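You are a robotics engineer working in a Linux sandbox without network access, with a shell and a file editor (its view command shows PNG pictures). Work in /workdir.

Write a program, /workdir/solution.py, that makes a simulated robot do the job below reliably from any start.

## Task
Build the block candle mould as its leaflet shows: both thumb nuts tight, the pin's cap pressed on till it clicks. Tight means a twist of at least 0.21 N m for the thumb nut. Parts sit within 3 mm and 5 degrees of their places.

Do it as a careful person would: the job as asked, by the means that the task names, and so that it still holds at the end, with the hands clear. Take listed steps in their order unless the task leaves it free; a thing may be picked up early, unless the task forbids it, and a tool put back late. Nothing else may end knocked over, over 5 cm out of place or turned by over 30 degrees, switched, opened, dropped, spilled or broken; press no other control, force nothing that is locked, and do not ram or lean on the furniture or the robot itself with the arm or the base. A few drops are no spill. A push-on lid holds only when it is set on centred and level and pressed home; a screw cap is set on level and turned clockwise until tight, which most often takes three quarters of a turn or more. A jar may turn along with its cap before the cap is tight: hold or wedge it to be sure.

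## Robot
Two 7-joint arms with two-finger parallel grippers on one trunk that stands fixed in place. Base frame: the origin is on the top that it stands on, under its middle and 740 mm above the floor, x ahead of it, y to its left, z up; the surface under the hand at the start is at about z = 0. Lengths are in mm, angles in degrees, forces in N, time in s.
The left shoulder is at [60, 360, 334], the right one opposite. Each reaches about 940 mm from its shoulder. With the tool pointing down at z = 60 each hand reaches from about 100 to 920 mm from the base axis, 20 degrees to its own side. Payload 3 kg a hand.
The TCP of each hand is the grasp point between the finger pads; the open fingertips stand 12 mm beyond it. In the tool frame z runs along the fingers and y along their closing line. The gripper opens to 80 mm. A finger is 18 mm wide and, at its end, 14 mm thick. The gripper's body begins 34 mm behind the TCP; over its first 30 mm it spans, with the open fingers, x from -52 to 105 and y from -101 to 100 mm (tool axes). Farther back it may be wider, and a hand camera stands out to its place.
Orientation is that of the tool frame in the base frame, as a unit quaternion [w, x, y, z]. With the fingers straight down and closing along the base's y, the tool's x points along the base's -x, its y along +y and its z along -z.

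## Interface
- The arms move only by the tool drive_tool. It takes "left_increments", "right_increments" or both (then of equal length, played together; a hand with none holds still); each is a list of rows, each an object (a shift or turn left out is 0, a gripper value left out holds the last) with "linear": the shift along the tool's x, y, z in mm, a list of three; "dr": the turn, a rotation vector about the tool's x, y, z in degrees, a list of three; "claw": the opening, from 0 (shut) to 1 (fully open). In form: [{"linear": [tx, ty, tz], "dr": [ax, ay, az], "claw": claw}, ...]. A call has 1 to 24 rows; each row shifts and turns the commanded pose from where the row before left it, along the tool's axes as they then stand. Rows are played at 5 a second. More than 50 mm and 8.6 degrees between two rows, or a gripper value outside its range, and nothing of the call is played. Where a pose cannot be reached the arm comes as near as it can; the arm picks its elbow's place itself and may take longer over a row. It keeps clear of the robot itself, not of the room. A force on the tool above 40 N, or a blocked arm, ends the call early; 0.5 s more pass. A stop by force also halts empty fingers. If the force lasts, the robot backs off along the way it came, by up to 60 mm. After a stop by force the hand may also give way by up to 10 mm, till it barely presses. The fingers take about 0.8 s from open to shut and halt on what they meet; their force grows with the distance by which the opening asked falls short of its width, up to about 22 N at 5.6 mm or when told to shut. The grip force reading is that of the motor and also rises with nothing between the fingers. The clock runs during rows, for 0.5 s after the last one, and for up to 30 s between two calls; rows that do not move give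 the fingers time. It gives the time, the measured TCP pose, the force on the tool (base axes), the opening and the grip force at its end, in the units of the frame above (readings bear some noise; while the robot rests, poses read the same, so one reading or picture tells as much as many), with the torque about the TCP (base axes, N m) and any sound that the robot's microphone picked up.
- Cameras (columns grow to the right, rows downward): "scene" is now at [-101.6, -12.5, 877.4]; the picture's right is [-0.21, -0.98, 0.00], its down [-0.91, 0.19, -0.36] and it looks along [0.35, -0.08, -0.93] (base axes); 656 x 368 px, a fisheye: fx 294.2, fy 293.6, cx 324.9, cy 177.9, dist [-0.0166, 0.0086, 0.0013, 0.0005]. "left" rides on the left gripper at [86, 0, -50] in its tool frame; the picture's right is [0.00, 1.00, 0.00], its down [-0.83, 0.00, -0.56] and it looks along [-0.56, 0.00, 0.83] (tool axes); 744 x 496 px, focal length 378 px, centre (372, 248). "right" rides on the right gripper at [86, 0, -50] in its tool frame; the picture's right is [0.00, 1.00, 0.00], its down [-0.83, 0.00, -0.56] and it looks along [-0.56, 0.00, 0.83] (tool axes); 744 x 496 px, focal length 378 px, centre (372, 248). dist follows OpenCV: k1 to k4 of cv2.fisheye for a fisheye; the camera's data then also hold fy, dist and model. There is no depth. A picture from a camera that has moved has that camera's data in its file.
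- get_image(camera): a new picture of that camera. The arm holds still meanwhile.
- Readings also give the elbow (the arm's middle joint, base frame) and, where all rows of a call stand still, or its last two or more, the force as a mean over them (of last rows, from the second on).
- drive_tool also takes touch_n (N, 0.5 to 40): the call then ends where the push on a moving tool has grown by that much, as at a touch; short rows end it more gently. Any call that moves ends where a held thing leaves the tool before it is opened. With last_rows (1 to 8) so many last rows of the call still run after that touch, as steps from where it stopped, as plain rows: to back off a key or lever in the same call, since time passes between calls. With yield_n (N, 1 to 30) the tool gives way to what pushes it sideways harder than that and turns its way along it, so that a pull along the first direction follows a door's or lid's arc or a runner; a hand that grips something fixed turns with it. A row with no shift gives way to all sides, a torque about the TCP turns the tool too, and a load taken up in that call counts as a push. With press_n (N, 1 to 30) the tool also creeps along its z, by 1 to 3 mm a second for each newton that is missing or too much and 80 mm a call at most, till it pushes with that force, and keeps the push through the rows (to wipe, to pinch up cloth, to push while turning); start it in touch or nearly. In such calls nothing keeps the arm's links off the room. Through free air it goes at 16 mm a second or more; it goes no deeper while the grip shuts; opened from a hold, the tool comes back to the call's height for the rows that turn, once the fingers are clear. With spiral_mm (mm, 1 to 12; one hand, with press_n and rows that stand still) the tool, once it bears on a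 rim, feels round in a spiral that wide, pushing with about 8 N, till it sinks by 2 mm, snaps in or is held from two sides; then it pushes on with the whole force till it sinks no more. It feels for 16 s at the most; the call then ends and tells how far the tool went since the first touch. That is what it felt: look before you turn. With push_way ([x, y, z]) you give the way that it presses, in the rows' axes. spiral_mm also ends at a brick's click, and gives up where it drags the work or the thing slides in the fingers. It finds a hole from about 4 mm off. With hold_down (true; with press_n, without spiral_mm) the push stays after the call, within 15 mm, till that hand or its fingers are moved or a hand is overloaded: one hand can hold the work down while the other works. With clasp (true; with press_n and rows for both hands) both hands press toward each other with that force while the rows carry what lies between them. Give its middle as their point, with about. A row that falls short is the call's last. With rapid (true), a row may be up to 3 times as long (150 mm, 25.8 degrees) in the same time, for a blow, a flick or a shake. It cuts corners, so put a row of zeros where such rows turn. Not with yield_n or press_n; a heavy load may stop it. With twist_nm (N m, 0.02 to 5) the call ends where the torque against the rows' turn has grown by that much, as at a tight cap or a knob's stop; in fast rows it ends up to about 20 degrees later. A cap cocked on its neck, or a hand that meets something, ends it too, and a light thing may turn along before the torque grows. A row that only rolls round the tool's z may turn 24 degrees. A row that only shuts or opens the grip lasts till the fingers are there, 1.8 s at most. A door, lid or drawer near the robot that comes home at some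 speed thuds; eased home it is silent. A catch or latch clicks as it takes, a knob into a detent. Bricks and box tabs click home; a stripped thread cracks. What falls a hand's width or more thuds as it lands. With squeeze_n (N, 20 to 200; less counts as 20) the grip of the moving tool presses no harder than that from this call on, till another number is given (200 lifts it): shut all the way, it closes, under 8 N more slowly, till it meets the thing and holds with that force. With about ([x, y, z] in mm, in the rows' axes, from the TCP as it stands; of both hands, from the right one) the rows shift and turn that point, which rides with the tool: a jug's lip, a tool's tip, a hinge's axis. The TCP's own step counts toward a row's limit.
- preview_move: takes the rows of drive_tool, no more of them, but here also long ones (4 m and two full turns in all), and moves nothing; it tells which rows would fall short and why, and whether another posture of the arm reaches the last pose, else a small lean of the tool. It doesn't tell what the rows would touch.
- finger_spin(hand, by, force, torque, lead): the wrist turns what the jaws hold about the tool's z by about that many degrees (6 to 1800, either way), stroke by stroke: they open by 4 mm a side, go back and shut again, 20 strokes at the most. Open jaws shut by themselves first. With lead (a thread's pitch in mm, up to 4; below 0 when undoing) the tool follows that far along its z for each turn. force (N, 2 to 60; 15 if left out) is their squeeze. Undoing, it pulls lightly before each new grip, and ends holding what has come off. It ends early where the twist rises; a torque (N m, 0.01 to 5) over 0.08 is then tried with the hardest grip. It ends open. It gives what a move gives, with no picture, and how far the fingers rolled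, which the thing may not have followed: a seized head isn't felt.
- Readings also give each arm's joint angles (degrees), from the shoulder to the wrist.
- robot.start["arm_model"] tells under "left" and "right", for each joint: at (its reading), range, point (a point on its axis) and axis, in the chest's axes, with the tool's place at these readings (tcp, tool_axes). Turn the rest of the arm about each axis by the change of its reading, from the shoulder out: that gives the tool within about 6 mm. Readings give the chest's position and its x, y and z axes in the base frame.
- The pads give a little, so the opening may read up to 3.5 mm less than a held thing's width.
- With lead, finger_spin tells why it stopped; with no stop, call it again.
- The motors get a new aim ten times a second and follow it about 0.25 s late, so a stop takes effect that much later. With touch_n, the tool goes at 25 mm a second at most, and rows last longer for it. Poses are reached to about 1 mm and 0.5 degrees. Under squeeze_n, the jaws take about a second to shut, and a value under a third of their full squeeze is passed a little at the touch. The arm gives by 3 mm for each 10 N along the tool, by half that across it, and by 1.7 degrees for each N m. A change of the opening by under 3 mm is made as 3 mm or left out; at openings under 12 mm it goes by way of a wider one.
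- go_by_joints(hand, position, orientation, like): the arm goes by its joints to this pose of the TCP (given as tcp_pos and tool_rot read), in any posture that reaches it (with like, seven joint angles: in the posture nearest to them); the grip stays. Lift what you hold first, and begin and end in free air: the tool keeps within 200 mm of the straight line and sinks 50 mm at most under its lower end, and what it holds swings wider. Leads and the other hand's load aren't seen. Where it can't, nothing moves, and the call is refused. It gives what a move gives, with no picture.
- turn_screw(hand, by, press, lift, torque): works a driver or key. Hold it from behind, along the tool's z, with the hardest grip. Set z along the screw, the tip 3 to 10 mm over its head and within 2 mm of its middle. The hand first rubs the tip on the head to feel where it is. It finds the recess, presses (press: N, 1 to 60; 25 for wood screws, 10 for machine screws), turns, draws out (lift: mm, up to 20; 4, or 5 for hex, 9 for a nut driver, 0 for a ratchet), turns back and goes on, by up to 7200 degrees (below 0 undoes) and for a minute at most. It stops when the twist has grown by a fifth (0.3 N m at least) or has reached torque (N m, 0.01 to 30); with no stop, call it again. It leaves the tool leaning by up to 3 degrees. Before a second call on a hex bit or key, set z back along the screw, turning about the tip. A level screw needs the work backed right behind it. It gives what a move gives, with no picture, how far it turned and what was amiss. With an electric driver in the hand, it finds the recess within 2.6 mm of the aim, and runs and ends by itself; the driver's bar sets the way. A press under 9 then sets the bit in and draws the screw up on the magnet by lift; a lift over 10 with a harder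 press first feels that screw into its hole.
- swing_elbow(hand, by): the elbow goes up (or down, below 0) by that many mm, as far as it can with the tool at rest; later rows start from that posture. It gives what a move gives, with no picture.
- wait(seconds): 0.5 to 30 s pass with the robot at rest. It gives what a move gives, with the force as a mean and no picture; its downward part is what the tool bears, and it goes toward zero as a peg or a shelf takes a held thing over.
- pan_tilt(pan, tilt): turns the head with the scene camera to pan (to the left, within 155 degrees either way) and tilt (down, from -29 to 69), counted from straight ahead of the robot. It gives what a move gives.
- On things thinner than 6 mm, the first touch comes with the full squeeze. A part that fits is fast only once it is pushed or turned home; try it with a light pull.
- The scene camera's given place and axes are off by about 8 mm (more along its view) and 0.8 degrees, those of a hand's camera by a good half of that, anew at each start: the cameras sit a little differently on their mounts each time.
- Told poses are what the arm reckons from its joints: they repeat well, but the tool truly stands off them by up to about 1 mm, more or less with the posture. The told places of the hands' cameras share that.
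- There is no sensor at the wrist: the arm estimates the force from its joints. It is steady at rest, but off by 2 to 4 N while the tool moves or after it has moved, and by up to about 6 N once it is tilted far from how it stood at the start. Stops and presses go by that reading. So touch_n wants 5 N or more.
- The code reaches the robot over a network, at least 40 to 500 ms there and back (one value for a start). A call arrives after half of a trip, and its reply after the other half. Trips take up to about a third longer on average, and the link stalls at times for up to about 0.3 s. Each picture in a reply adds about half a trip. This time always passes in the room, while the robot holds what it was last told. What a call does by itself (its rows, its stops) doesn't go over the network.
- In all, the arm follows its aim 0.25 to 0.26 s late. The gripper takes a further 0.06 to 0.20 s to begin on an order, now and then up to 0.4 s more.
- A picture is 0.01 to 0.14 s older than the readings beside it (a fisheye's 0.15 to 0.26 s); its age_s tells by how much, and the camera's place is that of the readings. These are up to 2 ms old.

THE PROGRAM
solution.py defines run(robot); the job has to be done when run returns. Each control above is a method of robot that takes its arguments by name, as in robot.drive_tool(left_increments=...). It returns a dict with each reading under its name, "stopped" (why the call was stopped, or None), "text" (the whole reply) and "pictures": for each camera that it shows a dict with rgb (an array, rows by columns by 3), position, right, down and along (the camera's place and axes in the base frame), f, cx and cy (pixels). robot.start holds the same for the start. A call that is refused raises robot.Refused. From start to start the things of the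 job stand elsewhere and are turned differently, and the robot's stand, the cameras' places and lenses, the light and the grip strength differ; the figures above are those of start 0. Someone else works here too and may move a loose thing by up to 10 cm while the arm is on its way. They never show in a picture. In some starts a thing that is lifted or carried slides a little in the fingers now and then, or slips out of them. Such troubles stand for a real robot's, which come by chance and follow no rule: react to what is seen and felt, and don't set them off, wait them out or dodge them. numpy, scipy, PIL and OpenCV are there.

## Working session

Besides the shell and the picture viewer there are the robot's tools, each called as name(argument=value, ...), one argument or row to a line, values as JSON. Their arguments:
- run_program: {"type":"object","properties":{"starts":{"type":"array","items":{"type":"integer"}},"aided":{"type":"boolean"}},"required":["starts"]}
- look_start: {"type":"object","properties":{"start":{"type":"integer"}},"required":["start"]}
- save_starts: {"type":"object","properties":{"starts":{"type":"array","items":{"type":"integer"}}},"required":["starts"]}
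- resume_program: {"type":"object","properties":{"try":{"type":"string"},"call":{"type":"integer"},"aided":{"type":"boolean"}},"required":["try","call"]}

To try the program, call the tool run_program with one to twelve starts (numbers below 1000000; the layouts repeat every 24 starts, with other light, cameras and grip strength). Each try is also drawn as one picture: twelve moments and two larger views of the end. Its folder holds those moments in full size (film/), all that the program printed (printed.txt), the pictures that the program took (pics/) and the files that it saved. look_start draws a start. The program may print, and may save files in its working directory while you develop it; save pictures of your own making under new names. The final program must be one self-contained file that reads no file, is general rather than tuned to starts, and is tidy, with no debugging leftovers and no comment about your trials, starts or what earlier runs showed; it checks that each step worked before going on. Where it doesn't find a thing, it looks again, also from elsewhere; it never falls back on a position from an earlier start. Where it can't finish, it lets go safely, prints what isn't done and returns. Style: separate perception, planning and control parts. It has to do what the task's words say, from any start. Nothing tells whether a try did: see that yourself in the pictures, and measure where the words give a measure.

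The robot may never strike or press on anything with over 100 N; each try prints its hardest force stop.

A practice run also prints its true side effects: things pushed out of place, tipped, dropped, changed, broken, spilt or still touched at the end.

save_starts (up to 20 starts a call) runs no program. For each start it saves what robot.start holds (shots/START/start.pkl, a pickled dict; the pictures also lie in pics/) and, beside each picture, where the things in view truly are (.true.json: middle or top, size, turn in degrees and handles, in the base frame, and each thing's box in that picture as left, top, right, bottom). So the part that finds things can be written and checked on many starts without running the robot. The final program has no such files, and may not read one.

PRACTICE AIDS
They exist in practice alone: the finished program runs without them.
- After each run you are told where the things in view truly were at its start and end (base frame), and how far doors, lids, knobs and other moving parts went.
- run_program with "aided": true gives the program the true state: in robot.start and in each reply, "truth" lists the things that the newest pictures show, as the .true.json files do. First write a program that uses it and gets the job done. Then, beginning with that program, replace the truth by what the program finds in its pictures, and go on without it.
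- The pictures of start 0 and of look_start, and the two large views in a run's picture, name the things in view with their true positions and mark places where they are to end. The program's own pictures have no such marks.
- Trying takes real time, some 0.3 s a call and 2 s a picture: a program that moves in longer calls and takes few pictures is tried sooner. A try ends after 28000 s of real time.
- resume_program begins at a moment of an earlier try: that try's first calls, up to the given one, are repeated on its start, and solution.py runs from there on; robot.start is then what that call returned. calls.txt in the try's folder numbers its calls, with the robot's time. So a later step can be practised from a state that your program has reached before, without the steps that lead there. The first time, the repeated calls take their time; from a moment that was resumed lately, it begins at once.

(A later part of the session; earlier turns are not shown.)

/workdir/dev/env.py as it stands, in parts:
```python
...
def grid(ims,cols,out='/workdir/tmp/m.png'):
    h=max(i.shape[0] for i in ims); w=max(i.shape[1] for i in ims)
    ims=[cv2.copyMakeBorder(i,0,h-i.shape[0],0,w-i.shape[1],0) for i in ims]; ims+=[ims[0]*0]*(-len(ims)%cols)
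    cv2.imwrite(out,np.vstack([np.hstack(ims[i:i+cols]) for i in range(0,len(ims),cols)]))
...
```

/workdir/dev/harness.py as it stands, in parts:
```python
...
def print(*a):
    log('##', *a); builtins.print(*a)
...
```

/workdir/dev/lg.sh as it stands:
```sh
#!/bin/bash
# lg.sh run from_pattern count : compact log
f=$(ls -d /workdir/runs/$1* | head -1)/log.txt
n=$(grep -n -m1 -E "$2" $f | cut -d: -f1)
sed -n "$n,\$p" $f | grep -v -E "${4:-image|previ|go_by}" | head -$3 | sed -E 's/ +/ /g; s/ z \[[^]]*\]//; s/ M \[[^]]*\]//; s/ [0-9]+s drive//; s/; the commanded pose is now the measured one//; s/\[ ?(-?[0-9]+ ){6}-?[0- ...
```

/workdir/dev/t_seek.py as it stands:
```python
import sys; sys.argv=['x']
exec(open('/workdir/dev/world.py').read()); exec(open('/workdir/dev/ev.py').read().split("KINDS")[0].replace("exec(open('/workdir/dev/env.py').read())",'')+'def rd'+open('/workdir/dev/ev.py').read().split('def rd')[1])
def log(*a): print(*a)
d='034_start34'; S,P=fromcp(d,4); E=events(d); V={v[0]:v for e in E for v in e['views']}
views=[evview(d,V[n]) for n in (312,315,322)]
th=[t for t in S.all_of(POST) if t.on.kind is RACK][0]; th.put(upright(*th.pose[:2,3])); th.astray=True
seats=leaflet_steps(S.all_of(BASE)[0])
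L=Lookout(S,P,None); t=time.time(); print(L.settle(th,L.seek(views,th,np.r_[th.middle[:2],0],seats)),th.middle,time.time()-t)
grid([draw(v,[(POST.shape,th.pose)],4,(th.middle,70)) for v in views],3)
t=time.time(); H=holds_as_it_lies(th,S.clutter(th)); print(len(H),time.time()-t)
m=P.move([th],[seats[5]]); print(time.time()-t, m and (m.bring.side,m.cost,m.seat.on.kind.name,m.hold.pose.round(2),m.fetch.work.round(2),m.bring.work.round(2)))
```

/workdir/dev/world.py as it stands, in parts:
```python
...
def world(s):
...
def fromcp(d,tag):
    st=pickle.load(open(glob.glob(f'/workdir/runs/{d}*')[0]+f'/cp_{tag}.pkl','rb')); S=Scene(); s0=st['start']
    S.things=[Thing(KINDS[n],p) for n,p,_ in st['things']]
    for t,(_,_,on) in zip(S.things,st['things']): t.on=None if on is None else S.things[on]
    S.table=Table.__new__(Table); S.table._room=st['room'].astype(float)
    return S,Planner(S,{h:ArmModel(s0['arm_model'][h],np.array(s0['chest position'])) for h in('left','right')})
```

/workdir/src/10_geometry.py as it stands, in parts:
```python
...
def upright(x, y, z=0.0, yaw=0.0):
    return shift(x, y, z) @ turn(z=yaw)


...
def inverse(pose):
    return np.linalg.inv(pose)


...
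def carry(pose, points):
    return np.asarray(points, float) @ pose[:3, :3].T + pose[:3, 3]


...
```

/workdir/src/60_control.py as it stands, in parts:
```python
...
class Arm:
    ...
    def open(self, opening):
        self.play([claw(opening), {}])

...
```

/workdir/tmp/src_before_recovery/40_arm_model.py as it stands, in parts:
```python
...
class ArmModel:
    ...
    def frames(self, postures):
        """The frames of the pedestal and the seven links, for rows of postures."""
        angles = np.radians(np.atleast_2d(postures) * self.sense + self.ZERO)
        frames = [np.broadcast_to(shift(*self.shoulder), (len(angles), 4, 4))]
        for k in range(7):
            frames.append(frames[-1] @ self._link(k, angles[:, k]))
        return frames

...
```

```bash
cd /workdir; ls -d runs/041*; for d in runs/041*; do echo $d $(ls $d | wc -l) $(tail -1 $d/log.txt 2>/dev/null | cut -c1-100); done; bash dev/sum.sh 041; free -g; nproc; uptime
```

```text
runs/041_start0
runs/041_start11
runs/041_start13
runs/041_start14
runs/041_start16
runs/041_start17
runs/041_start18
runs/041_start19
runs/041_start2
runs/041_start20
runs/041_start4
runs/041_start9
runs/041_start0 121 SEEK fluted wall [164.4 -63.9 28.6 -59.6 -47.1 -79.5] 0.47 None [0.4, 0.42, 0.44, 0.47]
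runs/041_start11 143 cpu 3363 wall 7166 clock 1207
runs/041_start13 73 track 129 post [244, 247, 250, 253] d [-1.88 -0.09 2.55 9.77 4.96 18.15] z 9.0 sup 0.43 774
runs/041_start14 92 MOVE fluted wall right at [ 0. 0. 83.] lean 0 drop 17 cost 0.8 to [303.74 -44.57 20.65] base
runs/041_start16 73 MOVE post right at [ 0. 0. 89.] lean 0 drop 0 cost 0.7 to [ 340.32 -128.61 8.01] base
runs/041_start17 34 MOVE pad left at [-0. 0. 7.7] lean 66 drop 0 cost 7.0 to [160. 0. 0.] None
runs/041_start18 87 MOVE post right at [-0. 14.59 75.09] lean 55 drop 0 cost 1.2 to [304. -91.55 7.53] base
runs/041_start19 47 cpu 109 wall 657 clock 282
runs/041_start2 111 track 261 post [381, 384, 387, 390] d [-0.25 -0.02 -0.1 -0.04 -0.1 -0.03] z 7.1 sup 0.9 651
runs/041_start20 220 cpu 3178 wall 7488 clock 1724
runs/041_start4 111 track 224 post [422, 425, 428, 431] d [ 0.37 -1.49 -1.33 -5.12 1.03 -1. ] z 12.7 sup 0.16 755
runs/041_start9 51 track 120 post [151, 155, 158, 161] d [ 2.93 -0.77 3.41 0.28 -3.41 -6.68] z 8.2 sup 0.8 769
== 041_start0
<INJECT plan [7, 8, 9]> A:r28 MOVED base[2.4 2.8 -0.0 0.0 0.0 -2.8] pad:r(7)>None pad:r30(3) SLID[0.2 -0.1 -0.9 -0.0 1.9 0.0] p4.1 SPIRAL[-1.9 0.5 3.5 -0.9 1.8 0.9] pin:l(2) SLID[-3.4 -0.0 0.8 -0.2 1.6 -0.0] post:r(2) post:r12(2) SLID[-2.1 -0.1 0.8 0.0 0.4 -0.1] post:l(3) post:l(2) flut:ld17(4) SLID[-0.7 0.1 -1.6 -0.5 0.8 0.1] flut:ld17(3) <INJECT drop fluted wall [301. 41. 364.]> {Trouble: dropped.} {The fluted wall is no longer in the fingers.} <SEEK fluted wall [164.4 -63.9 28.6 -59.6 -47.1 -79.5] 0.47 None [0.4, 0.42, 0.44, 0.47]>
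== 041_start11
<INJECT plan [0, 2, 6]> pad:r30(4) SLID[0.7 -0.1 -1.4 -0.1 2.1 0.0] pad:r28d1(0) <INJECT drop pad [187. -163. 346.]> {Trouble: dropped.} {The pad is no longer in the fingers.} <SEEK pad [189.5 -154.3 14.4 -68.4 166.5 1.5] 0.98 None [0.96, 0.97, 0.98, 0.98]> {The pad is 10 mm from its last place and tilted by 179 degrees.} pad:r133(3)>None <SEEK pad [467.6 47.5 23.4 85.8 -35.3 -34.8] 0.94 None [0.44, 0.51, 0.94, 0.94]> {The pad is 11 mm from its last place and tilted by 91 degrees.} pad:r67(4)>None <SEEK pad [139.2 -198.9 -0.5 0. -0. 88.5] 0.96 None [0.96]> {The pad is 1 mm from its last place and tilted by 0 degrees.} pad:r50(4) pin:r(1) SLID[-3.8 -0.0 2.3 -0.0 1.2 0.0] pin:r(1) p1.7 dn-1.9 post:r(1) <INJECT drop post [302. 107. 294.]> {Trouble: dropped.} {The post is no longer in the fingers.} <SEEK post [304.4 106.9 14.2 25.1 -28.1 -93.8] 0.65 None [0.41, 0.47, 0.47, 0.65]> <SEEK post [302.6 108.5 4.7 10. -0.5 -95.9] 0.48 rack [0.4, 0.45, 0.45, 0.48]> <SEEK post [305.3 109.7 0.5 -0. 0. -7.2] 0.38 None [0.37, 0.38, 0.38, 0.38]> <SEEK post [226.1 279.4 1.5 27.7 -0.3 0.8] 0.4 None [0.34, 0.38, 0.38, 0.4]> <SEEK post [281.7 120.1 13.5 20.4 -11.7 -96.8] 0.45 None [0.34, 0.41, 0.43, 0.45]> <SEEK post [281.8 -123.1 13. 0.6 0. 94.] 0.42 base [0.37, 0.38, 0.41, 0.42]> <SEEK post [383.8 -63.6 9.1 83.5 -11.6 13.5] 0.46 None [0.43, 0.43, 0.44, 0.46]> {The post is 3 mm from its last place and tilted by 33 degrees.} MOVED fluted wall[-0.3 0.9 -0.1 6.7 0.5 -0.2] post:r33(1) post:r(1) SLID[-2.0 0.1 0.4 0.1 0.3 -0.0] post:r(1) {Trouble: the right hand was stopped: stopped in row 5 (right hand): the held thing left the tool; the comma} {The post is no longer in the fingers.} <SEEK post [347.3 51.7 14.2 21.8 -24.6 -94.7] 0.63 None [0.42, 0.51, 0.6, 0.63]> <SEEK post [345.7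 51.1 -0.6 2.9 -5.6 -95.6] 0.48 rack [0.45, 0.46, 0.47, 0.48]> <SEEK post [565.2 345.9 6.6 29.3 -12. 5.9] 0.5 None [0.37, 0.38, 0.43, 0.5]> <SEEK post [320.3 305.7 10.8 88.7 -45.3 -65.] 0.31 None [0.26, 0.3, 0.3, 0.31]> {n swing} {cpu 3363 wall 7166 clock 1207}
== 041_start13
<INJECT plan [3, 13, 14]> cap:r12(12)>None pad:r30(3) pin:r(2) SLID[-3.9 0.2 1.3 0.1 1.6 -0.0] dn-1.6 post:l(4) post:r(2) <INJECT drop post [230. -82. 346.]> {Trouble: dropped.} {The post is no longer in the fingers.}
== 041_start14
<INJECT plan [6, 7, 13]> pad:r30(4) pin:r(0) SLID[-2.7 -0.2 1.0 -0.1 0.8 0.0] pin:r1(0) SLID[-3.1 -0.1 1.7 -0.1 1.3 0.0] dn-2.1 post:r(1) post:r(0) post:r(1) post:r(1) flut:rd17(1) <INJECT drop fluted wall [323. 74. 339.]> {Trouble: dropped.} {The fluted wall is no longer in the fingers.} <SEEK fluted wall [281.5 112.3 19.2 78.9 50.6 49.7] 0.94 None [0.83, 0.84, 0.86, 0.94]> {The fluted wall is 56 mm from its last place and tilted by 90 degrees.} MOVED smooth wall[0.3 1.1 -0.6 6.5 -0.5 0.2] flut:rd17(1)
== 041_start16
<INJECT plan [3, 5, 6]> pad:l15(12)>None REF pad:r15(13)>None SLID[2.3 0.1 -1.6 0.1 -4.2 -0.3] pad:r10(0)>None pad:r30(4) pin:r(2) post:r(1) post:r(1) <INJECT drop post [361. 49. 190.]> {Trouble: dropped.} {The post is no longer in the fingers.} <SEEK post [359.9 50. 5.3 0.1 0.2 -100.4] 0.75 rack [0.48, 0.7, 0.75, 0.75]> {The post is 1 mm from its last place and tilted by 0 degrees.} post:r(1)
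== 041_start17
<INJECT plan [0, 5, 13]> <right 9 0.42 [0.18 -1.22 -0.54 0.01 -0.3 0.43]> pad:r30(3) <INJECT drop pad [431. -50. 331.]> {Trouble: dropped.} {The pad is no longer in the fingers.} <SEEK pad [336.2 -54.8 34.9 -177.8 22.9 -0.4] 0.92 None [0.77, 0.91, 0.92, 0.92]> {The pad is 95 mm from its last place and tilted by 179 degrees.} pad:r134(2)>None pad:r135(2)>None <SEEK pad [160.3 -109.1 22.3 90.5 -0.5 0.1] 0.89 None [0.53, 0.57, 0.87, 0.89]> {The pad is 11 mm from its last place and tilted by 90 degrees.} pad:l66(7)>None
== 041_start18
<INJECT plan [1, 3, 5]> nut:l12(12)>None pad:r30(3) SLID[1.8 -0.1 -0.3 0.2 1.1 -0.5] pin:r(1) <INJECT drop pin [312. 63. 245.]> {Trouble: dropped.} {The pin is no longer in the fingers.} <SEEK pin [311.5 63.9 2.9 -0. 0.6 -95.9] 0.98 rack [0.39, 0.9, 0.95, 0.98]> {The pin is 1 mm from its last place and tilted by 1 degrees.} pin:r(1) dn-2.1 post:l(2) SLID[-1.7 0.2 0.8 0.1 -0.5 0.1] post:l1(2) post:r(1) <INJECT drop post [348. 16. 411.]> {Trouble: dropped.} {The post is no longer in the fingers.} <SEEK nut [459.3 34.7 1.4 2.4 1.1 81.5] 0.86 None [0.84, 0.85, 0.85, 0.86]> {The nut is 20 mm from its last place and tilted by 0 degrees.} <SEEK post [457.5 104.3 9. 86.8 -26.4 -26.1] 0.85 None [0.81, 0.82, 0.84, 0.85]> {The post is 141 mm from its last place and tilted by 90 degrees.} post:r55(1)
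== 041_start19
<INJECT plan [2, 3, 10]> <right 8 0.57 [2.43 -0.14 -8.4 0.77 -0.21 0.15]> pad:r30(3) {Trouble: the right hand was stopped: stopped in row 3 (right hand): the force on the tool changed by as muc} pad:r30(3) {Trouble: the right hand was stopped: stopped in row 5 (right hand): the force on the tool passed its limit } pad:r30(3) {Trouble: the right hand was stopped: stopped in row 3 (right hand): the force on the tool passed its limit } pad:r30(3) {Trouble: the right hand was stopped: stopped in row 5 (right hand): the force on the tool passed its limit } pad:r30(3) {Trouble: the right hand was stopped: stopped in row 5 (right hand): the force on the tool passed its limit } pad:r30(3) {Trouble: the right hand was stopped: stopped in row 5 (right hand): the force on the tool passed its limit } pad:r30(3) {Trouble: the right hand was stopped: stopped in row 5 (right hand): the force on the tool passed its limit } {Giving up: one step has failed too often.} {Not done: the pad is not in its place, the pin is not in its place, the post is not in its place, the post } {cpu 109 wall 657 clock 282}
== 041_start2
<INJECT plan [3, 7, 8]> pad:r30(5) pin:r(0) post:r(0) post:r(0) <INJECT drop post [410. 99. 320.]> {Trouble: dropped.} {The post is no longer in the fingers.} <SEEK post [409.8 97.8 5. -0.1 -0.1 -86.4] 0.76 rack [0.39, 0.7, 0.76, 0.76]> {The post is 1 mm from its last place and tilted by 0 degrees.} post:r(0) post:r(1) post:r(1) flut:rd17(1) flut:rd17(1) <INJECT drop fluted wall [381. -71. 342.]> {Trouble: dropped.} {The fluted wall is no longer in the fingers.} <SEEK fluted wall [229.2 -53.2 9.4 -68.3 83.9 -100.] 0.9 None [0.89, 0.9, 0.9, 0.9]> {The fluted wall is 154 mm from its last place and tilted by 90 degrees.}
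== 041_start20
<INJECT plan [0, 2, 10]> A:r40 MOVED base[-2.6 5.0 0.0 0.0 0.0 2.8] pad:r30(4) <INJECT drop pad [202. -624. 287.]> {Trouble: dropped.} {The pad is no longer in the fingers.} <SEEK pad [211. -618.9 -0.6 -0. -0. -12.6] 0.97 None [0.97]> {The pad is 10 mm from its last place and tilted by 0 degrees.} pad:r30(3) pin:r12(2) {Trouble: the right arm was stopped: stopped (right hand): the held thing left the tool; the commanded pose } {The pin is no longer in the fingers.} <SEEK pin [282.2 -305.7 9.6 17.6 -104.3 -125.] 0.74 None [0.54, 0.65, 0.69, 0.74]> {The pin is 31 mm from its last place and tilted by 79 degrees.} pin:r99(8)>None SLID[-1.4 0.2 0.8 -0.0 1.7 0.0] pin:r98(1)>None pin:r47(0) SLID[2.0 0.2 -0.2 -0.2 -1.3 0.2] SLID[-1.2 0.1 1.9 0.0 1.1 -0.1] post:r12(3) <INJECT drop post [360. -342. 376.]> {Trouble: dropped.} {The post is no longer in the fingers.} <SEEK post [403.6 -276.3 8.6 38.8 103.6 103.7] 0.83 None [0.64, 0.71, 0.82, 0.83]> {The post is 79 mm from its last place and tilted by 90 degrees.} post:r136(1) SLID[-1.6 0.2 0.7 -0.1 -0.2 0.1] post:r137(0) SLID[0.7 0.1 0.9 -0.0 -1.6 0.1] SLID[2.4 0.0 2.0 -0.1 2.4 0.1] post:r(1) post:r12(2) {Trouble: the right hand was stopped: stopped in row 4 (right hand): the held thing left the tool; the comma} {The post is no longer in the fingers.} <SEEK post [315.3 -176.3 13.5 26.7 -25.2 -83.2] 0.56 None [0.36, 0.56, 0.56, 0.56]> <SEEK post [536.6 -243.1 12.1 90. -2.6 7.9] 0.48 None [0.39, 0.41, 0.43, 0.48]> <SEEK post [520.8 79.4 2.1 82.8 -29.9 27.6] 0.4 None [0.36, 0.38, 0.38, 0.4]> <SEEK post [305.7 -114.2 17.7 1. 0.1 4.3] 0.33 None [0.29, 0.29, 0.29, 0.33]> <SEEK post [-32.2 -292.3 11.3 39.2 62.6 82.7] 0.56 None [0.52, 0.53, 0.54, 0.56]> <SEEK post [292.4 -407.5 17.6 -2.2 -7.2 13.8] 0.46 base [0.38, 0.44, 0.45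, 0.46]> <SEEK post [336.6 -434.1 31.1 6.2 -0. -2.] 0.43 None [0.38, 0.39, 0.39, 0.43]> {The post is 3 mm from its last place and tilted by 33 degrees.} MOVED fluted wall[-0.8 -0.4 -0.1 6.3 0.3 0.2] post:r68(2) post:l12(3) flut:r25d17(3) SLID[-3.1 0.1 6.9 -0.1 0.3 0.1] flut:r25d22(4) smoo:r25d17(4) SLID[-2.0 -0.1 0.9 -0.2 0.7 0.1] smoo:r25d17(1) smoo:l12d17(5) SLID[-1.9 -0.7 0.9 -0.1 0.4 0.3] smoo:l12d17(3) fram:r(1) <INJECT drop frame [402. -427. 359.]> {Trouble: dropped.} {The frame is no longer in the fingers.} <SEEK frame [316.9 -417.1 106.9 -0. 0.5 -173.6] 0.9 None [0.75, 0.88, 0.89, 0.9]> {The frame is 85 mm from its last place and tilted by 0 degrees.} fram:r(1) {play} {cpu 3178 wall 7488 clock 1724}
== 041_start4
<INJECT plan [5, 12, 13]> A:r40 MOVED base[0.4 6.7 -0.2 0.1 0.0 -0.5] {Trouble: the base did not slide all the way.} A:r28 MOVED base[-0.2 5.7 -0.2 0.1 -0.1 -0.3] {Trouble: the base did not slide all the way.} A:r28 nut:r51(18)>None REF nut:r51(19)>None pad:r30(5) pin:r(2) post:r(1) post:r(1) post:r1(1) post:l(4) post:r12(4) <INJECT drop post [348. -153. 346.]> {Trouble: dropped.} {The post is no longer in the fingers.}
== 041_start9
<INJECT plan [2, 5, 14]> pad:r30(5) pin:r(0) post:r(0) <INJECT drop post [421. 6. 302.]> {Trouble: dropped.} {The post is no longer in the fingers.} <SEEK post [498.1 25.8 7.4 -57.5 -78.1 -72.7] 0.66 None [0.64, 0.65, 0.66, 0.66]>
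               total        used        free      shared  buff/cache   available
Mem:               3           0           2           0           0           3
Swap:              0           0           0
2
 18:07:05 up 17:43,  0 users,  load average: 0.94, 1.49, 2.10
```

```bash
cd /workdir; for d in runs/041*; do echo $(basename $d) $(stat -c %y $d/log.txt | cut -c12-19) $(ls -t $d/v*.png | head -1 | xargs stat -c %y | cut -c12-19) $(ls -tr $d/v*.png | head -1 | xargs stat -c %y | cut -c12-19) $(ls $d | grep -v -E "^v[0-9]|^cp_" | tr '\n' ' '); done; dmesg 2>/dev/null | tail -5; cat /sys/fs/cgroup/memory.events /sys/fs/cgroup/memory.max /sys/fs/cgroup/memory.peak 2>/dev/null; df -h /workdir /tmp | cat; du -sh runs; ps aux --sort=-%mem | head -5 | cut -c1-150
```

```text
041_start0 16:57:26 16:25:31 16:00:53 log.txt pics printed.txt solution.py
041_start11 18:00:16 17:53:55 16:00:55 calls.txt events.pkl film film.png log.txt pics printed.txt solution.py
041_start13 16:30:45 16:19:02 16:00:39 log.txt pics printed.txt solution.py
041_start14 16:59:58 16:21:39 16:00:42 log.txt pics printed.txt solution.py
041_start16 16:57:57 16:15:59 16:00:43 log.txt pics printed.txt solution.py
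041_start17 17:01:12 16:21:47 16:01:10 log.txt pics printed.txt solution.py
041_start18 17:01:07 16:24:55 16:01:06 log.txt pics printed.txt solution.py
041_start19 16:11:33 16:11:25 16:00:42 calls.txt events.pkl film film.png log.txt pics printed.txt solution.py
041_start2 16:57:57 16:26:16 16:01:09 log.txt pics printed.txt solution.py
041_start20 18:05:39 17:54:01 16:00:56 calls.txt events.pkl film film.png log.txt pics printed.txt solution.py
041_start4 16:45:51 16:44:53 16:00:56 log.txt pics printed.txt solution.py
041_start9 16:45:50 16:29:08 16:01:09 log.txt pics printed.txt solution.py
Filesystem      Size  Used Avail Use% Mounted on
/dev/vda        252G   11G   72G  13% /
/dev/vda        252G   11G   72G  13% /
8.5G	runs
USER       PID %CPU %MEM    VSZ   RSS TTY      STAT START   TIME COMMAND
root         1  0.4  0.3  67652 15384 ?        S<Ll 00:23   4:24 /process_api --firecracker-init --addr 0.0.0.0:2024 --max-ws-buffer-size 32768 --bloc
agent    18168  0.0  0.1   7112  4224 ?        R    18:07   0:00 ps aux --sort=-%mem
agent      447  0.0  0.0   6224  3676 ?        Ss   00:23   0:01 bash /dev/fd/3
```

```bash
cd /workdir; grep -E "^calib|^  at|^search|^leaflet" runs/041_start19/log.txt | cut -c1-140; bash dev/lg.sh 041_start19 "^MOVE" 26
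```

```text
calibrated right 8 0.57 [ 2.43 -0.14 -8.4   0.77 -0.21  0.15]
  at [ 348.59 -124.88    0.56    0.32    0.35  151.2 ]
search rack [226.5  99.2   1.6  -0.3  -0.  -91. ] 0.79
search frame [ 400.3 -346.2   14.     0.1   -0.1   93.4] 0.94
search bar [ 312.7 -351.1   13.     0.     0.    93.3] 0.9
search pad [ 163.1 -139.8    2.     0.    -0.    64.4] 0.89
search nut [ 257.5 -415.9    1.     0.     0.     0. ] 0.85
search nut [ 182.8 -240.1    0.9    0.    -0.     0. ] 0.81
search cap [ 259.  -289.3    0.5    0.     0.     0. ] 0.78
leaflet [ 525. -135.   -0.] -96 0.85
leaflet [510. 487.   0.] -90 0.52
MOVE pad right at [15. 0. 20.39] lean 30 drop 0 cost 3.2 to [ 348.59 -124.88 17. ] base
35 r 2 p [ 359.2 -144.6 330.6] F [-0.9 -0.3 -1.4] w 62.1 
37 r 1 p [ 169.9 -126.2 329.9] F [ 1.4 0.2 -1.9] w 62.1 
 track 9 pad [39] d [ 0.13 -1.09 -0.26 0. 0. 0.06] z -0.3 sup 0.97 112
40 r 22 p [ 168.8 -127. 85.3] F [ 0.6 0.2 -1.1] w 62.1  
 track 10 pad [39, 41] d [ 0.67 -0.74 -0.11 0. -0. 0.38] z -0.1 sup 0.92 224
42 r 5 p [ 170.2 -125.7 46.4] F [-5.3 -2.1 6.7] w 62.1 
43 r 2 p [ 169.4 -125.4 46.7] F [-8.8 -4.3 11. ] w 62.1 
 track 11 pad [39, 41, 44] d [ 0.79 -0.62 0.38 0. 0. 0.39] z 0.4 sup 0.9 336
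45 r 8 {'touch_n': 9} p [ 169.3 -125. 44.7] F [ 0.6 -1.1 -0.8] w 62.1  stopped in row 3 (right hand): the force on the tool changed by as much as was 
## Trouble: the right hand was stopped: stopped in row 3 (right hand): the force on the tool changed by as much as was asked; the commanded pose now l
46 r 5 p [ 169.7 -126.5 85.9] F [ 0.8 -0.9 -2.1] w 62.1 
47 r 14 p [ 169.5 -127.4 330.2] F [ 1.6 0.1 -2.7] w 62.1  
49 r 1 p [ 391.2 -430. 509.7] F [ 0.9 -0.4 -3.5] w 62.1 
52 r 1 p [390.9 -60. 509.7] F [-0.2 -0.8 -2.1] w 62.1 
 track 12 base [50, 53] d [-0.42 0.05 2.19 0.02 -0.02 -0.07] z 2.2 sup 0.87 1038
 track 13 rack [50, 53] d [-0.05 0.24 1.74 -0.01 -0.01 -0.07] z 1.7 sup 0.85 413
 track 14 rack [50, 53] d [ 0.15 0.37 2.17 -0.01 -0.02 -0.2 ] z 2.2 sup 0.85 413
 track 15 frame [50, 53] d [-0.05 -0.22 2.04 0. -0. -0. ] z 14.0 sup 0.93 618
 track 16 bar [50, 53] d [-0.1 -0.2 1.36 0. 0. 0.02] z 13.4 sup 0.94 337
 track 17 pad [50, 53] d [ 0.16 -0.37 2.27 -0. -0. 0.04] z 2.3 sup 0.96 348
 track 18 nut [50, 53] d [ 0.21 -0.15 1.39 0. 0. 0. ] z 1.4 sup 0.88 135
 track 19 nut [50, 53] d [ 0.21 -0.25 1.24 0. 0. 0. ] z 1.2 sup 0.9 144
 track 20 cap [50, 53] d [ 0.11 -0.05 0.61 0. 0. -0. ] z 0.6 sup 0.86 96
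MOVE pad right at [15. 0. 20.39] lean 30 drop 0 cost 3.2 to [ 348.94 -125.12 19.19] base
54 r 2 p [390.9 -60. 509.7] F [-0.2 -0.8 -2.1] w 62.1 
```

View /workdir/runs/041_start19/film.png

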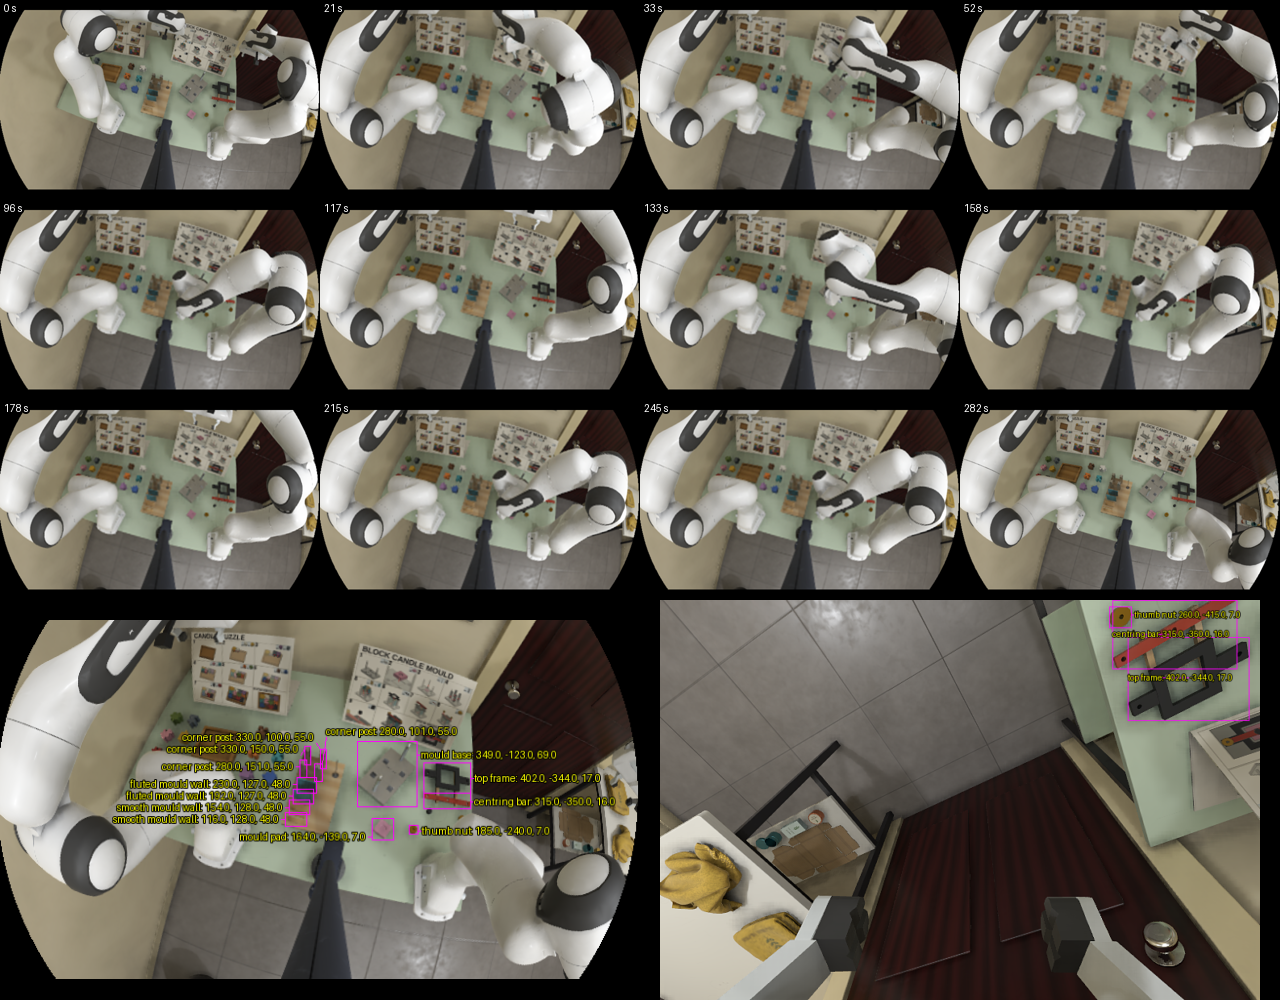

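```bash
cd /workdir; grep -E "^(40|42|43|6[0-9]|7[0-9]) .*drive" runs/041_start19/log.txt | cut -c1-210 | head -12; cat dev/world.py | head -40
```

```text
40 96s drive r 22  p [ 168.8 -127.    85.3] z [-0.22 -0.45] F [ 0.6  0.2 -1.1] M [-0.18  0.21  0.02] w 62.1 [ 58   1   7 161   0  48   0]  
42 98s drive r 5  p [ 170.2 -125.7   46.4] z [-0.18 -0.44] F [-5.3 -2.1  6.7] M [ 0.38 -1.18 -0.09] w 62.1   
43 99s drive r 2  p [ 169.4 -125.4   46.7] z [-0.18 -0.44] F [-8.8 -4.3 11. ] M [ 0.69 -2.09 -0.13] w 62.1   
61 128s drive r 5  p [ 170.3 -126.3   56.6] z [-0.22 -0.45] F [ 0.1 -0.3 -2.3] M [-0.23  0.04 -0.04] w 62.1  stopped in row 5 (right hand): the force on the tool passed its limit at 40 N (the readings are from 
62 130s drive r 4  p [ 169.6 -126.1   87.6] z [-0.22 -0.45] F [ 0.4 -1.4 -1.4] M [-0.06  0.02 -0.16] w 62.1   
63 133s drive r 14  p [ 169.6 -125.8  328.9] z [-0.22 -0.45] F [ 0.2 -0.4 -2.2] M [-0.13  0.03 -0.08] w 62.1 [ 58 -32   6 148   2  94  -2]  
65 137s drive r 1  p [ 390.9 -430.2  510.1] z [-0.56  0.  ] F [ 1.   0.4 -0.5] M [-0.16  0.22 -0.06] w 62.1   
68 140s drive r 1  p [391.2 -60.2 509.8] z [-0.56 -0.  ] F [-1.1 -0.5 -2.2] M [-0.07  0.1  -0.09] w 62.1   
70 146s drive r 2  p [391.2 -60.2 509.8] z [-0.56 -0.  ] F [-1.1 -0.6 -2.1] M [-0.07  0.1  -0.11] w 62.1   
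72 150s drive r 1  p [ 169.3 -126.4  330.1] z [-0.21 -0.45] F [ 1.  -0.2 -0.7] M [-0.08  0.17 -0.12] w 62.1   
75 155s drive r 22  p [ 170.6 -128.2   85.7] z [-0.22 -0.45] F [ 0.   0.1 -2. ] M [-0.19  0.07  0.05] w 62.1 [ 58   1   6 161   0  48   0]  
77 158s drive r 5  p [ 170.2 -126.3   46.6] z [-0.18 -0.45] F [-3.9 -1.4  4. ] M [ 0.19 -0.94 -0.13] w 62.1   
exec(open('/workdir/dev/env.py').read())
LL=pickle.load(open('/workdir/dev/layouts.pkl','rb'))
def world(s):
    L=LL[s]; S=Scene(); st=pickle.load(open(f'/workdir/shots/{s}/start.pkl','rb'))
    M={h:ArmModel(st['arm_model'][h],np.array(st['chest position'])) for h in('left','right')}
    for n,k in {'mould base':BASE,'top frame':FRAME,'centring bar':BAR,'mould pad':PAD,'thumb nut':NUT,'pin cap':CAP}.items():
        for e in L[n]: S.things.append(Thing(k,upright(*e[:2],0,e[3])@k.rest))
    for e in L['mould leaflet']+L.get('puzzle leaflet',[(L['mould leaflet'][0][0],L['mould leaflet'][0][1]+560,0,-90)]): S.things.append(Thing(LEAFLET,upright(*e[:2],0,e[3])@shift(y=-96)@LEAFLET.rest))
    P=np.array(L['corner post']); rack=Thing(RACK,upright(*P[:,:2].mean(0),0,P[0,3])@shift(26.5,-78.5)); S.things.append(rack)
    for i,sl in enumerate(rack_slots(rack)):
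        if i<5 or i in(5,7,10,12): S.things.append(Thing(sl.kind,sl.place,rack))
    S.table=Table([mkview(pickle.load(open(rundir(s)+f'/{o}.pkl','rb'))[0]) for o in('o1','o2')])
    return S,Planner(S,M)
def pitch_of(hold): return round(np.degrees(np.arcsin(np.clip(-hold.pose[2,0],-1,1))))
KINDS = {k.name: k for k in (BASE, RACK, REST, LEAFLET, PAD, PIN, POST, FLUTED_WALL, SMOOTH_WALL, FRAME, BAR, NUT, CAP)}
def fromcp(d,tag):
    st=pickle.load(open(glob.glob(f'/workdir/runs/{d}*')[0]+f'/cp_{tag}.pkl','rb')); S=Scene(); s0=st['start']
    S.things=[Thing(KINDS[n],p) for n,p,_ in st['things']]
    for t,(_,_,on) in zip(S.things,st['things']): t.on=None if on is None else S.things[on]
    S.table=Table.__new__(Table); S.table._room=st['room'].astype(float)
    return S,Planner(S,{h:ArmModel(s0['arm_model'][h],np.array(s0['chest position'])) for h in('left','right')})
```

```bash
cd /workdir; cat > tmp/c.py <<'E'
exec(open('/workdir/dev/world.py').read())
S,P=fromcp('041_start19','survey'); m=P.models['right']
T=m.frames(np.array([58,1,7,161,0,48,0.]))[-1][0]; print(T.round(2))
for p,zz in (([169.4,-125.4,46.7],None),([170.3,-126.3,49],None)):
    T[:3,3]=p; base=upright(349,-123,0,-29)
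    for x in(-78,78): print(carry(inverse(T),carry(base,[x,0,138])).round(0))
E
python3 tmp/c.py
```

```text
[[  -0.37   -0.91   -0.21  168.61]
 [  -0.79    0.42   -0.45 -126.17]
 [   0.5     0.     -0.87   85.47]
 [   0.      0.      0.      1.  ]]
[ -27.  -84. -121.]
[ -17. -239. -116.]
[ -28.  -83. -119.]
[ -19. -238. -114.]
```

View /workdir/start0/pics/000_scene.png

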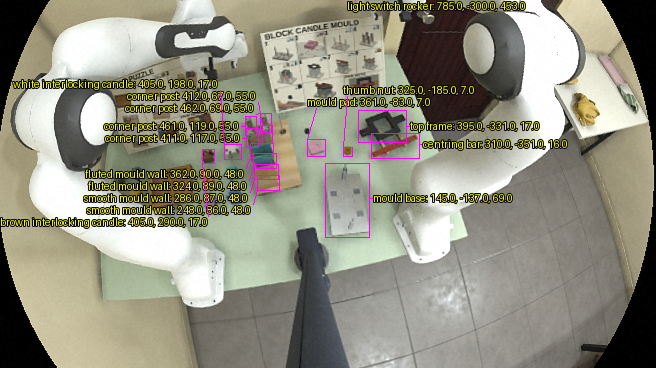

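```bash
cd /workdir; cat dev/ev.py | head -40; cat > dev/t_prof.py <<'E'
import cProfile,pstats,resource
pr=cProfile.Profile(); pr.enable()
exec(open('/workdir/dev/t_seek.py').read().split('grid([')[0])
pr.disable(); pstats.Stats(pr).sort_stats('cumtime').print_stats(22); print(resource.getrusage(0).ru_maxrss/1e3,'MB')
E
OMP_NUM_THREADS=1 python3 dev/t_prof.py 2>&1 | cut -c1-130 | grep -v "^$" | head -34
```

```text
exec(open('/workdir/dev/env.py').read())
KINDS = {k.name: k for k in (BASE, RACK, REST, LEAFLET, PAD, PIN, POST, FLUTED_WALL, SMOOTH_WALL, FRAME, BAR, NUT, CAP)}
def rd(x): return x if '/' in x else sorted(glob.glob(f'/workdir/runs/{x}*'))[0]
def events(d): return pickle.load(open(rd(d)+'/events.pkl','rb'))['ev']
def evview(d,v):
    n,k,tool,mount,op=v
    if isinstance(k,str):
        f=sorted(glob.glob(f'{rd(d)}/pics/*_{k}.png'))[(n-3)//3][:-4]; j=json.load(open(f+'.json')); j['rgb']=cv2.imread(f+'.png')[:,:,::-1]
    else: j=dict(f=k[0],cx=k[1],cy=k[2],rgb=cv2.imread(f'{rd(d)}/v{n}.png')[:,:,::-1])
    return View(j,tool,mount,op)
if __name__=='__main__' and sys.argv[0].endswith('ev.py'):
    import os; os.system('rm -f /workdir/tmp/m.png')
    # ev.py run scale half  ids(a+b)...
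    d=sys.argv[1]; E=events(d); sc=float(sys.argv[2]); h=int(sys.argv[3]); ims=[]
    for a in sys.argv[4:]:
        es=[E[int(i)] for i in a.split('+')]; v=evview(d,es[0]['views'][-1]); e=es[-1]
        c=e['pose'][:3,3] if e['pivot'] is None else e['pivot'][:3,3]
        ims.append(draw(v,[(KINDS[x['name']].shape,x['pose']) for x in es],sc,(c,h) if h else None,e['blockers'] if len(es)==1 else ()))
    grid(ims,min(len(ims),max(1,int(1600//ims[0].shape[1]))))
  SEEK post [ 374.  -132.    27.1   77.2   50.2   52.3] 0.82 None [0.81, 0.82, 0.82, 0.82]
The post is 70 mm from its last place and tilted by 88 degrees.
True [ 419.76 -152.2    28.99] 204.12983322143555
         61542815 function calls (61523273 primitive calls) in 205.271 seconds
   Ordered by: cumulative time
   List reduced from 2656 to 22 due to restriction <22>
   ncalls  tottime  percall  cumtime  percall filename:lineno(function)
    533/1    0.012    0.000  205.274  205.274 {built-in method builtins.exec}
        1    0.001    0.001  204.130  204.130 /workdir/src/70_lookout.py:216(seek)
        1    0.035    0.035  191.659  191.659 /workdir/src/30_perception.py:330(find)
    76614   16.594    0.000  187.019    0.002 /workdir/src/30_perception.py:172(edge_merit)
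       29    0.424    0.015  132.696    4.576 /workdir/src/30_perception.py:213(track)
    78180    1.785    0.000  132.421    0.002 /workdir/src/30_perception.py:138(outline)
    78180   35.148    0.000  121.309    0.002 /workdir/src/30_perception.py:112(sees)
        1    0.701    0.701   66.741   66.741 /workdir/src/30_perception.py:193(likely_poses)
  3230138   52.690    0.000   52.690    0.000 {method 'reduce' of 'numpy.ufunc' objects}
   152262    1.701    0.000   24.149    0.000 /workdir/src/30_perception.py:59(cells)
   728377    0.551    0.000   22.673    0.000 {method 'max' of 'numpy.ndarray' objects}
  1244778    1.266    0.000   20.690    0.000 /workdir/src/10_geometry.py:76(inverse)
   536175    0.349    0.000   19.258    0.000 {method 'min' of 'numpy.ndarray' objects}
   309720   17.099    0.000   18.242    0.000 /workdir/src/30_perception.py:55(pixels)
   154881    4.915    0.000   13.996    0.000 /workdir/src/20_kit.py:62(seen_from)
   695995    4.167    0.000   13.636    0.000 /workdir/src/10_geometry.py:122(unit)
  1536593    8.576    0.000    9.062    0.000 /workdir/src/10_geometry.py:87(carry)
4695/1998    0.003    0.000    9.028    0.005 {built-in method builtins.max}
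303.688 MB
```

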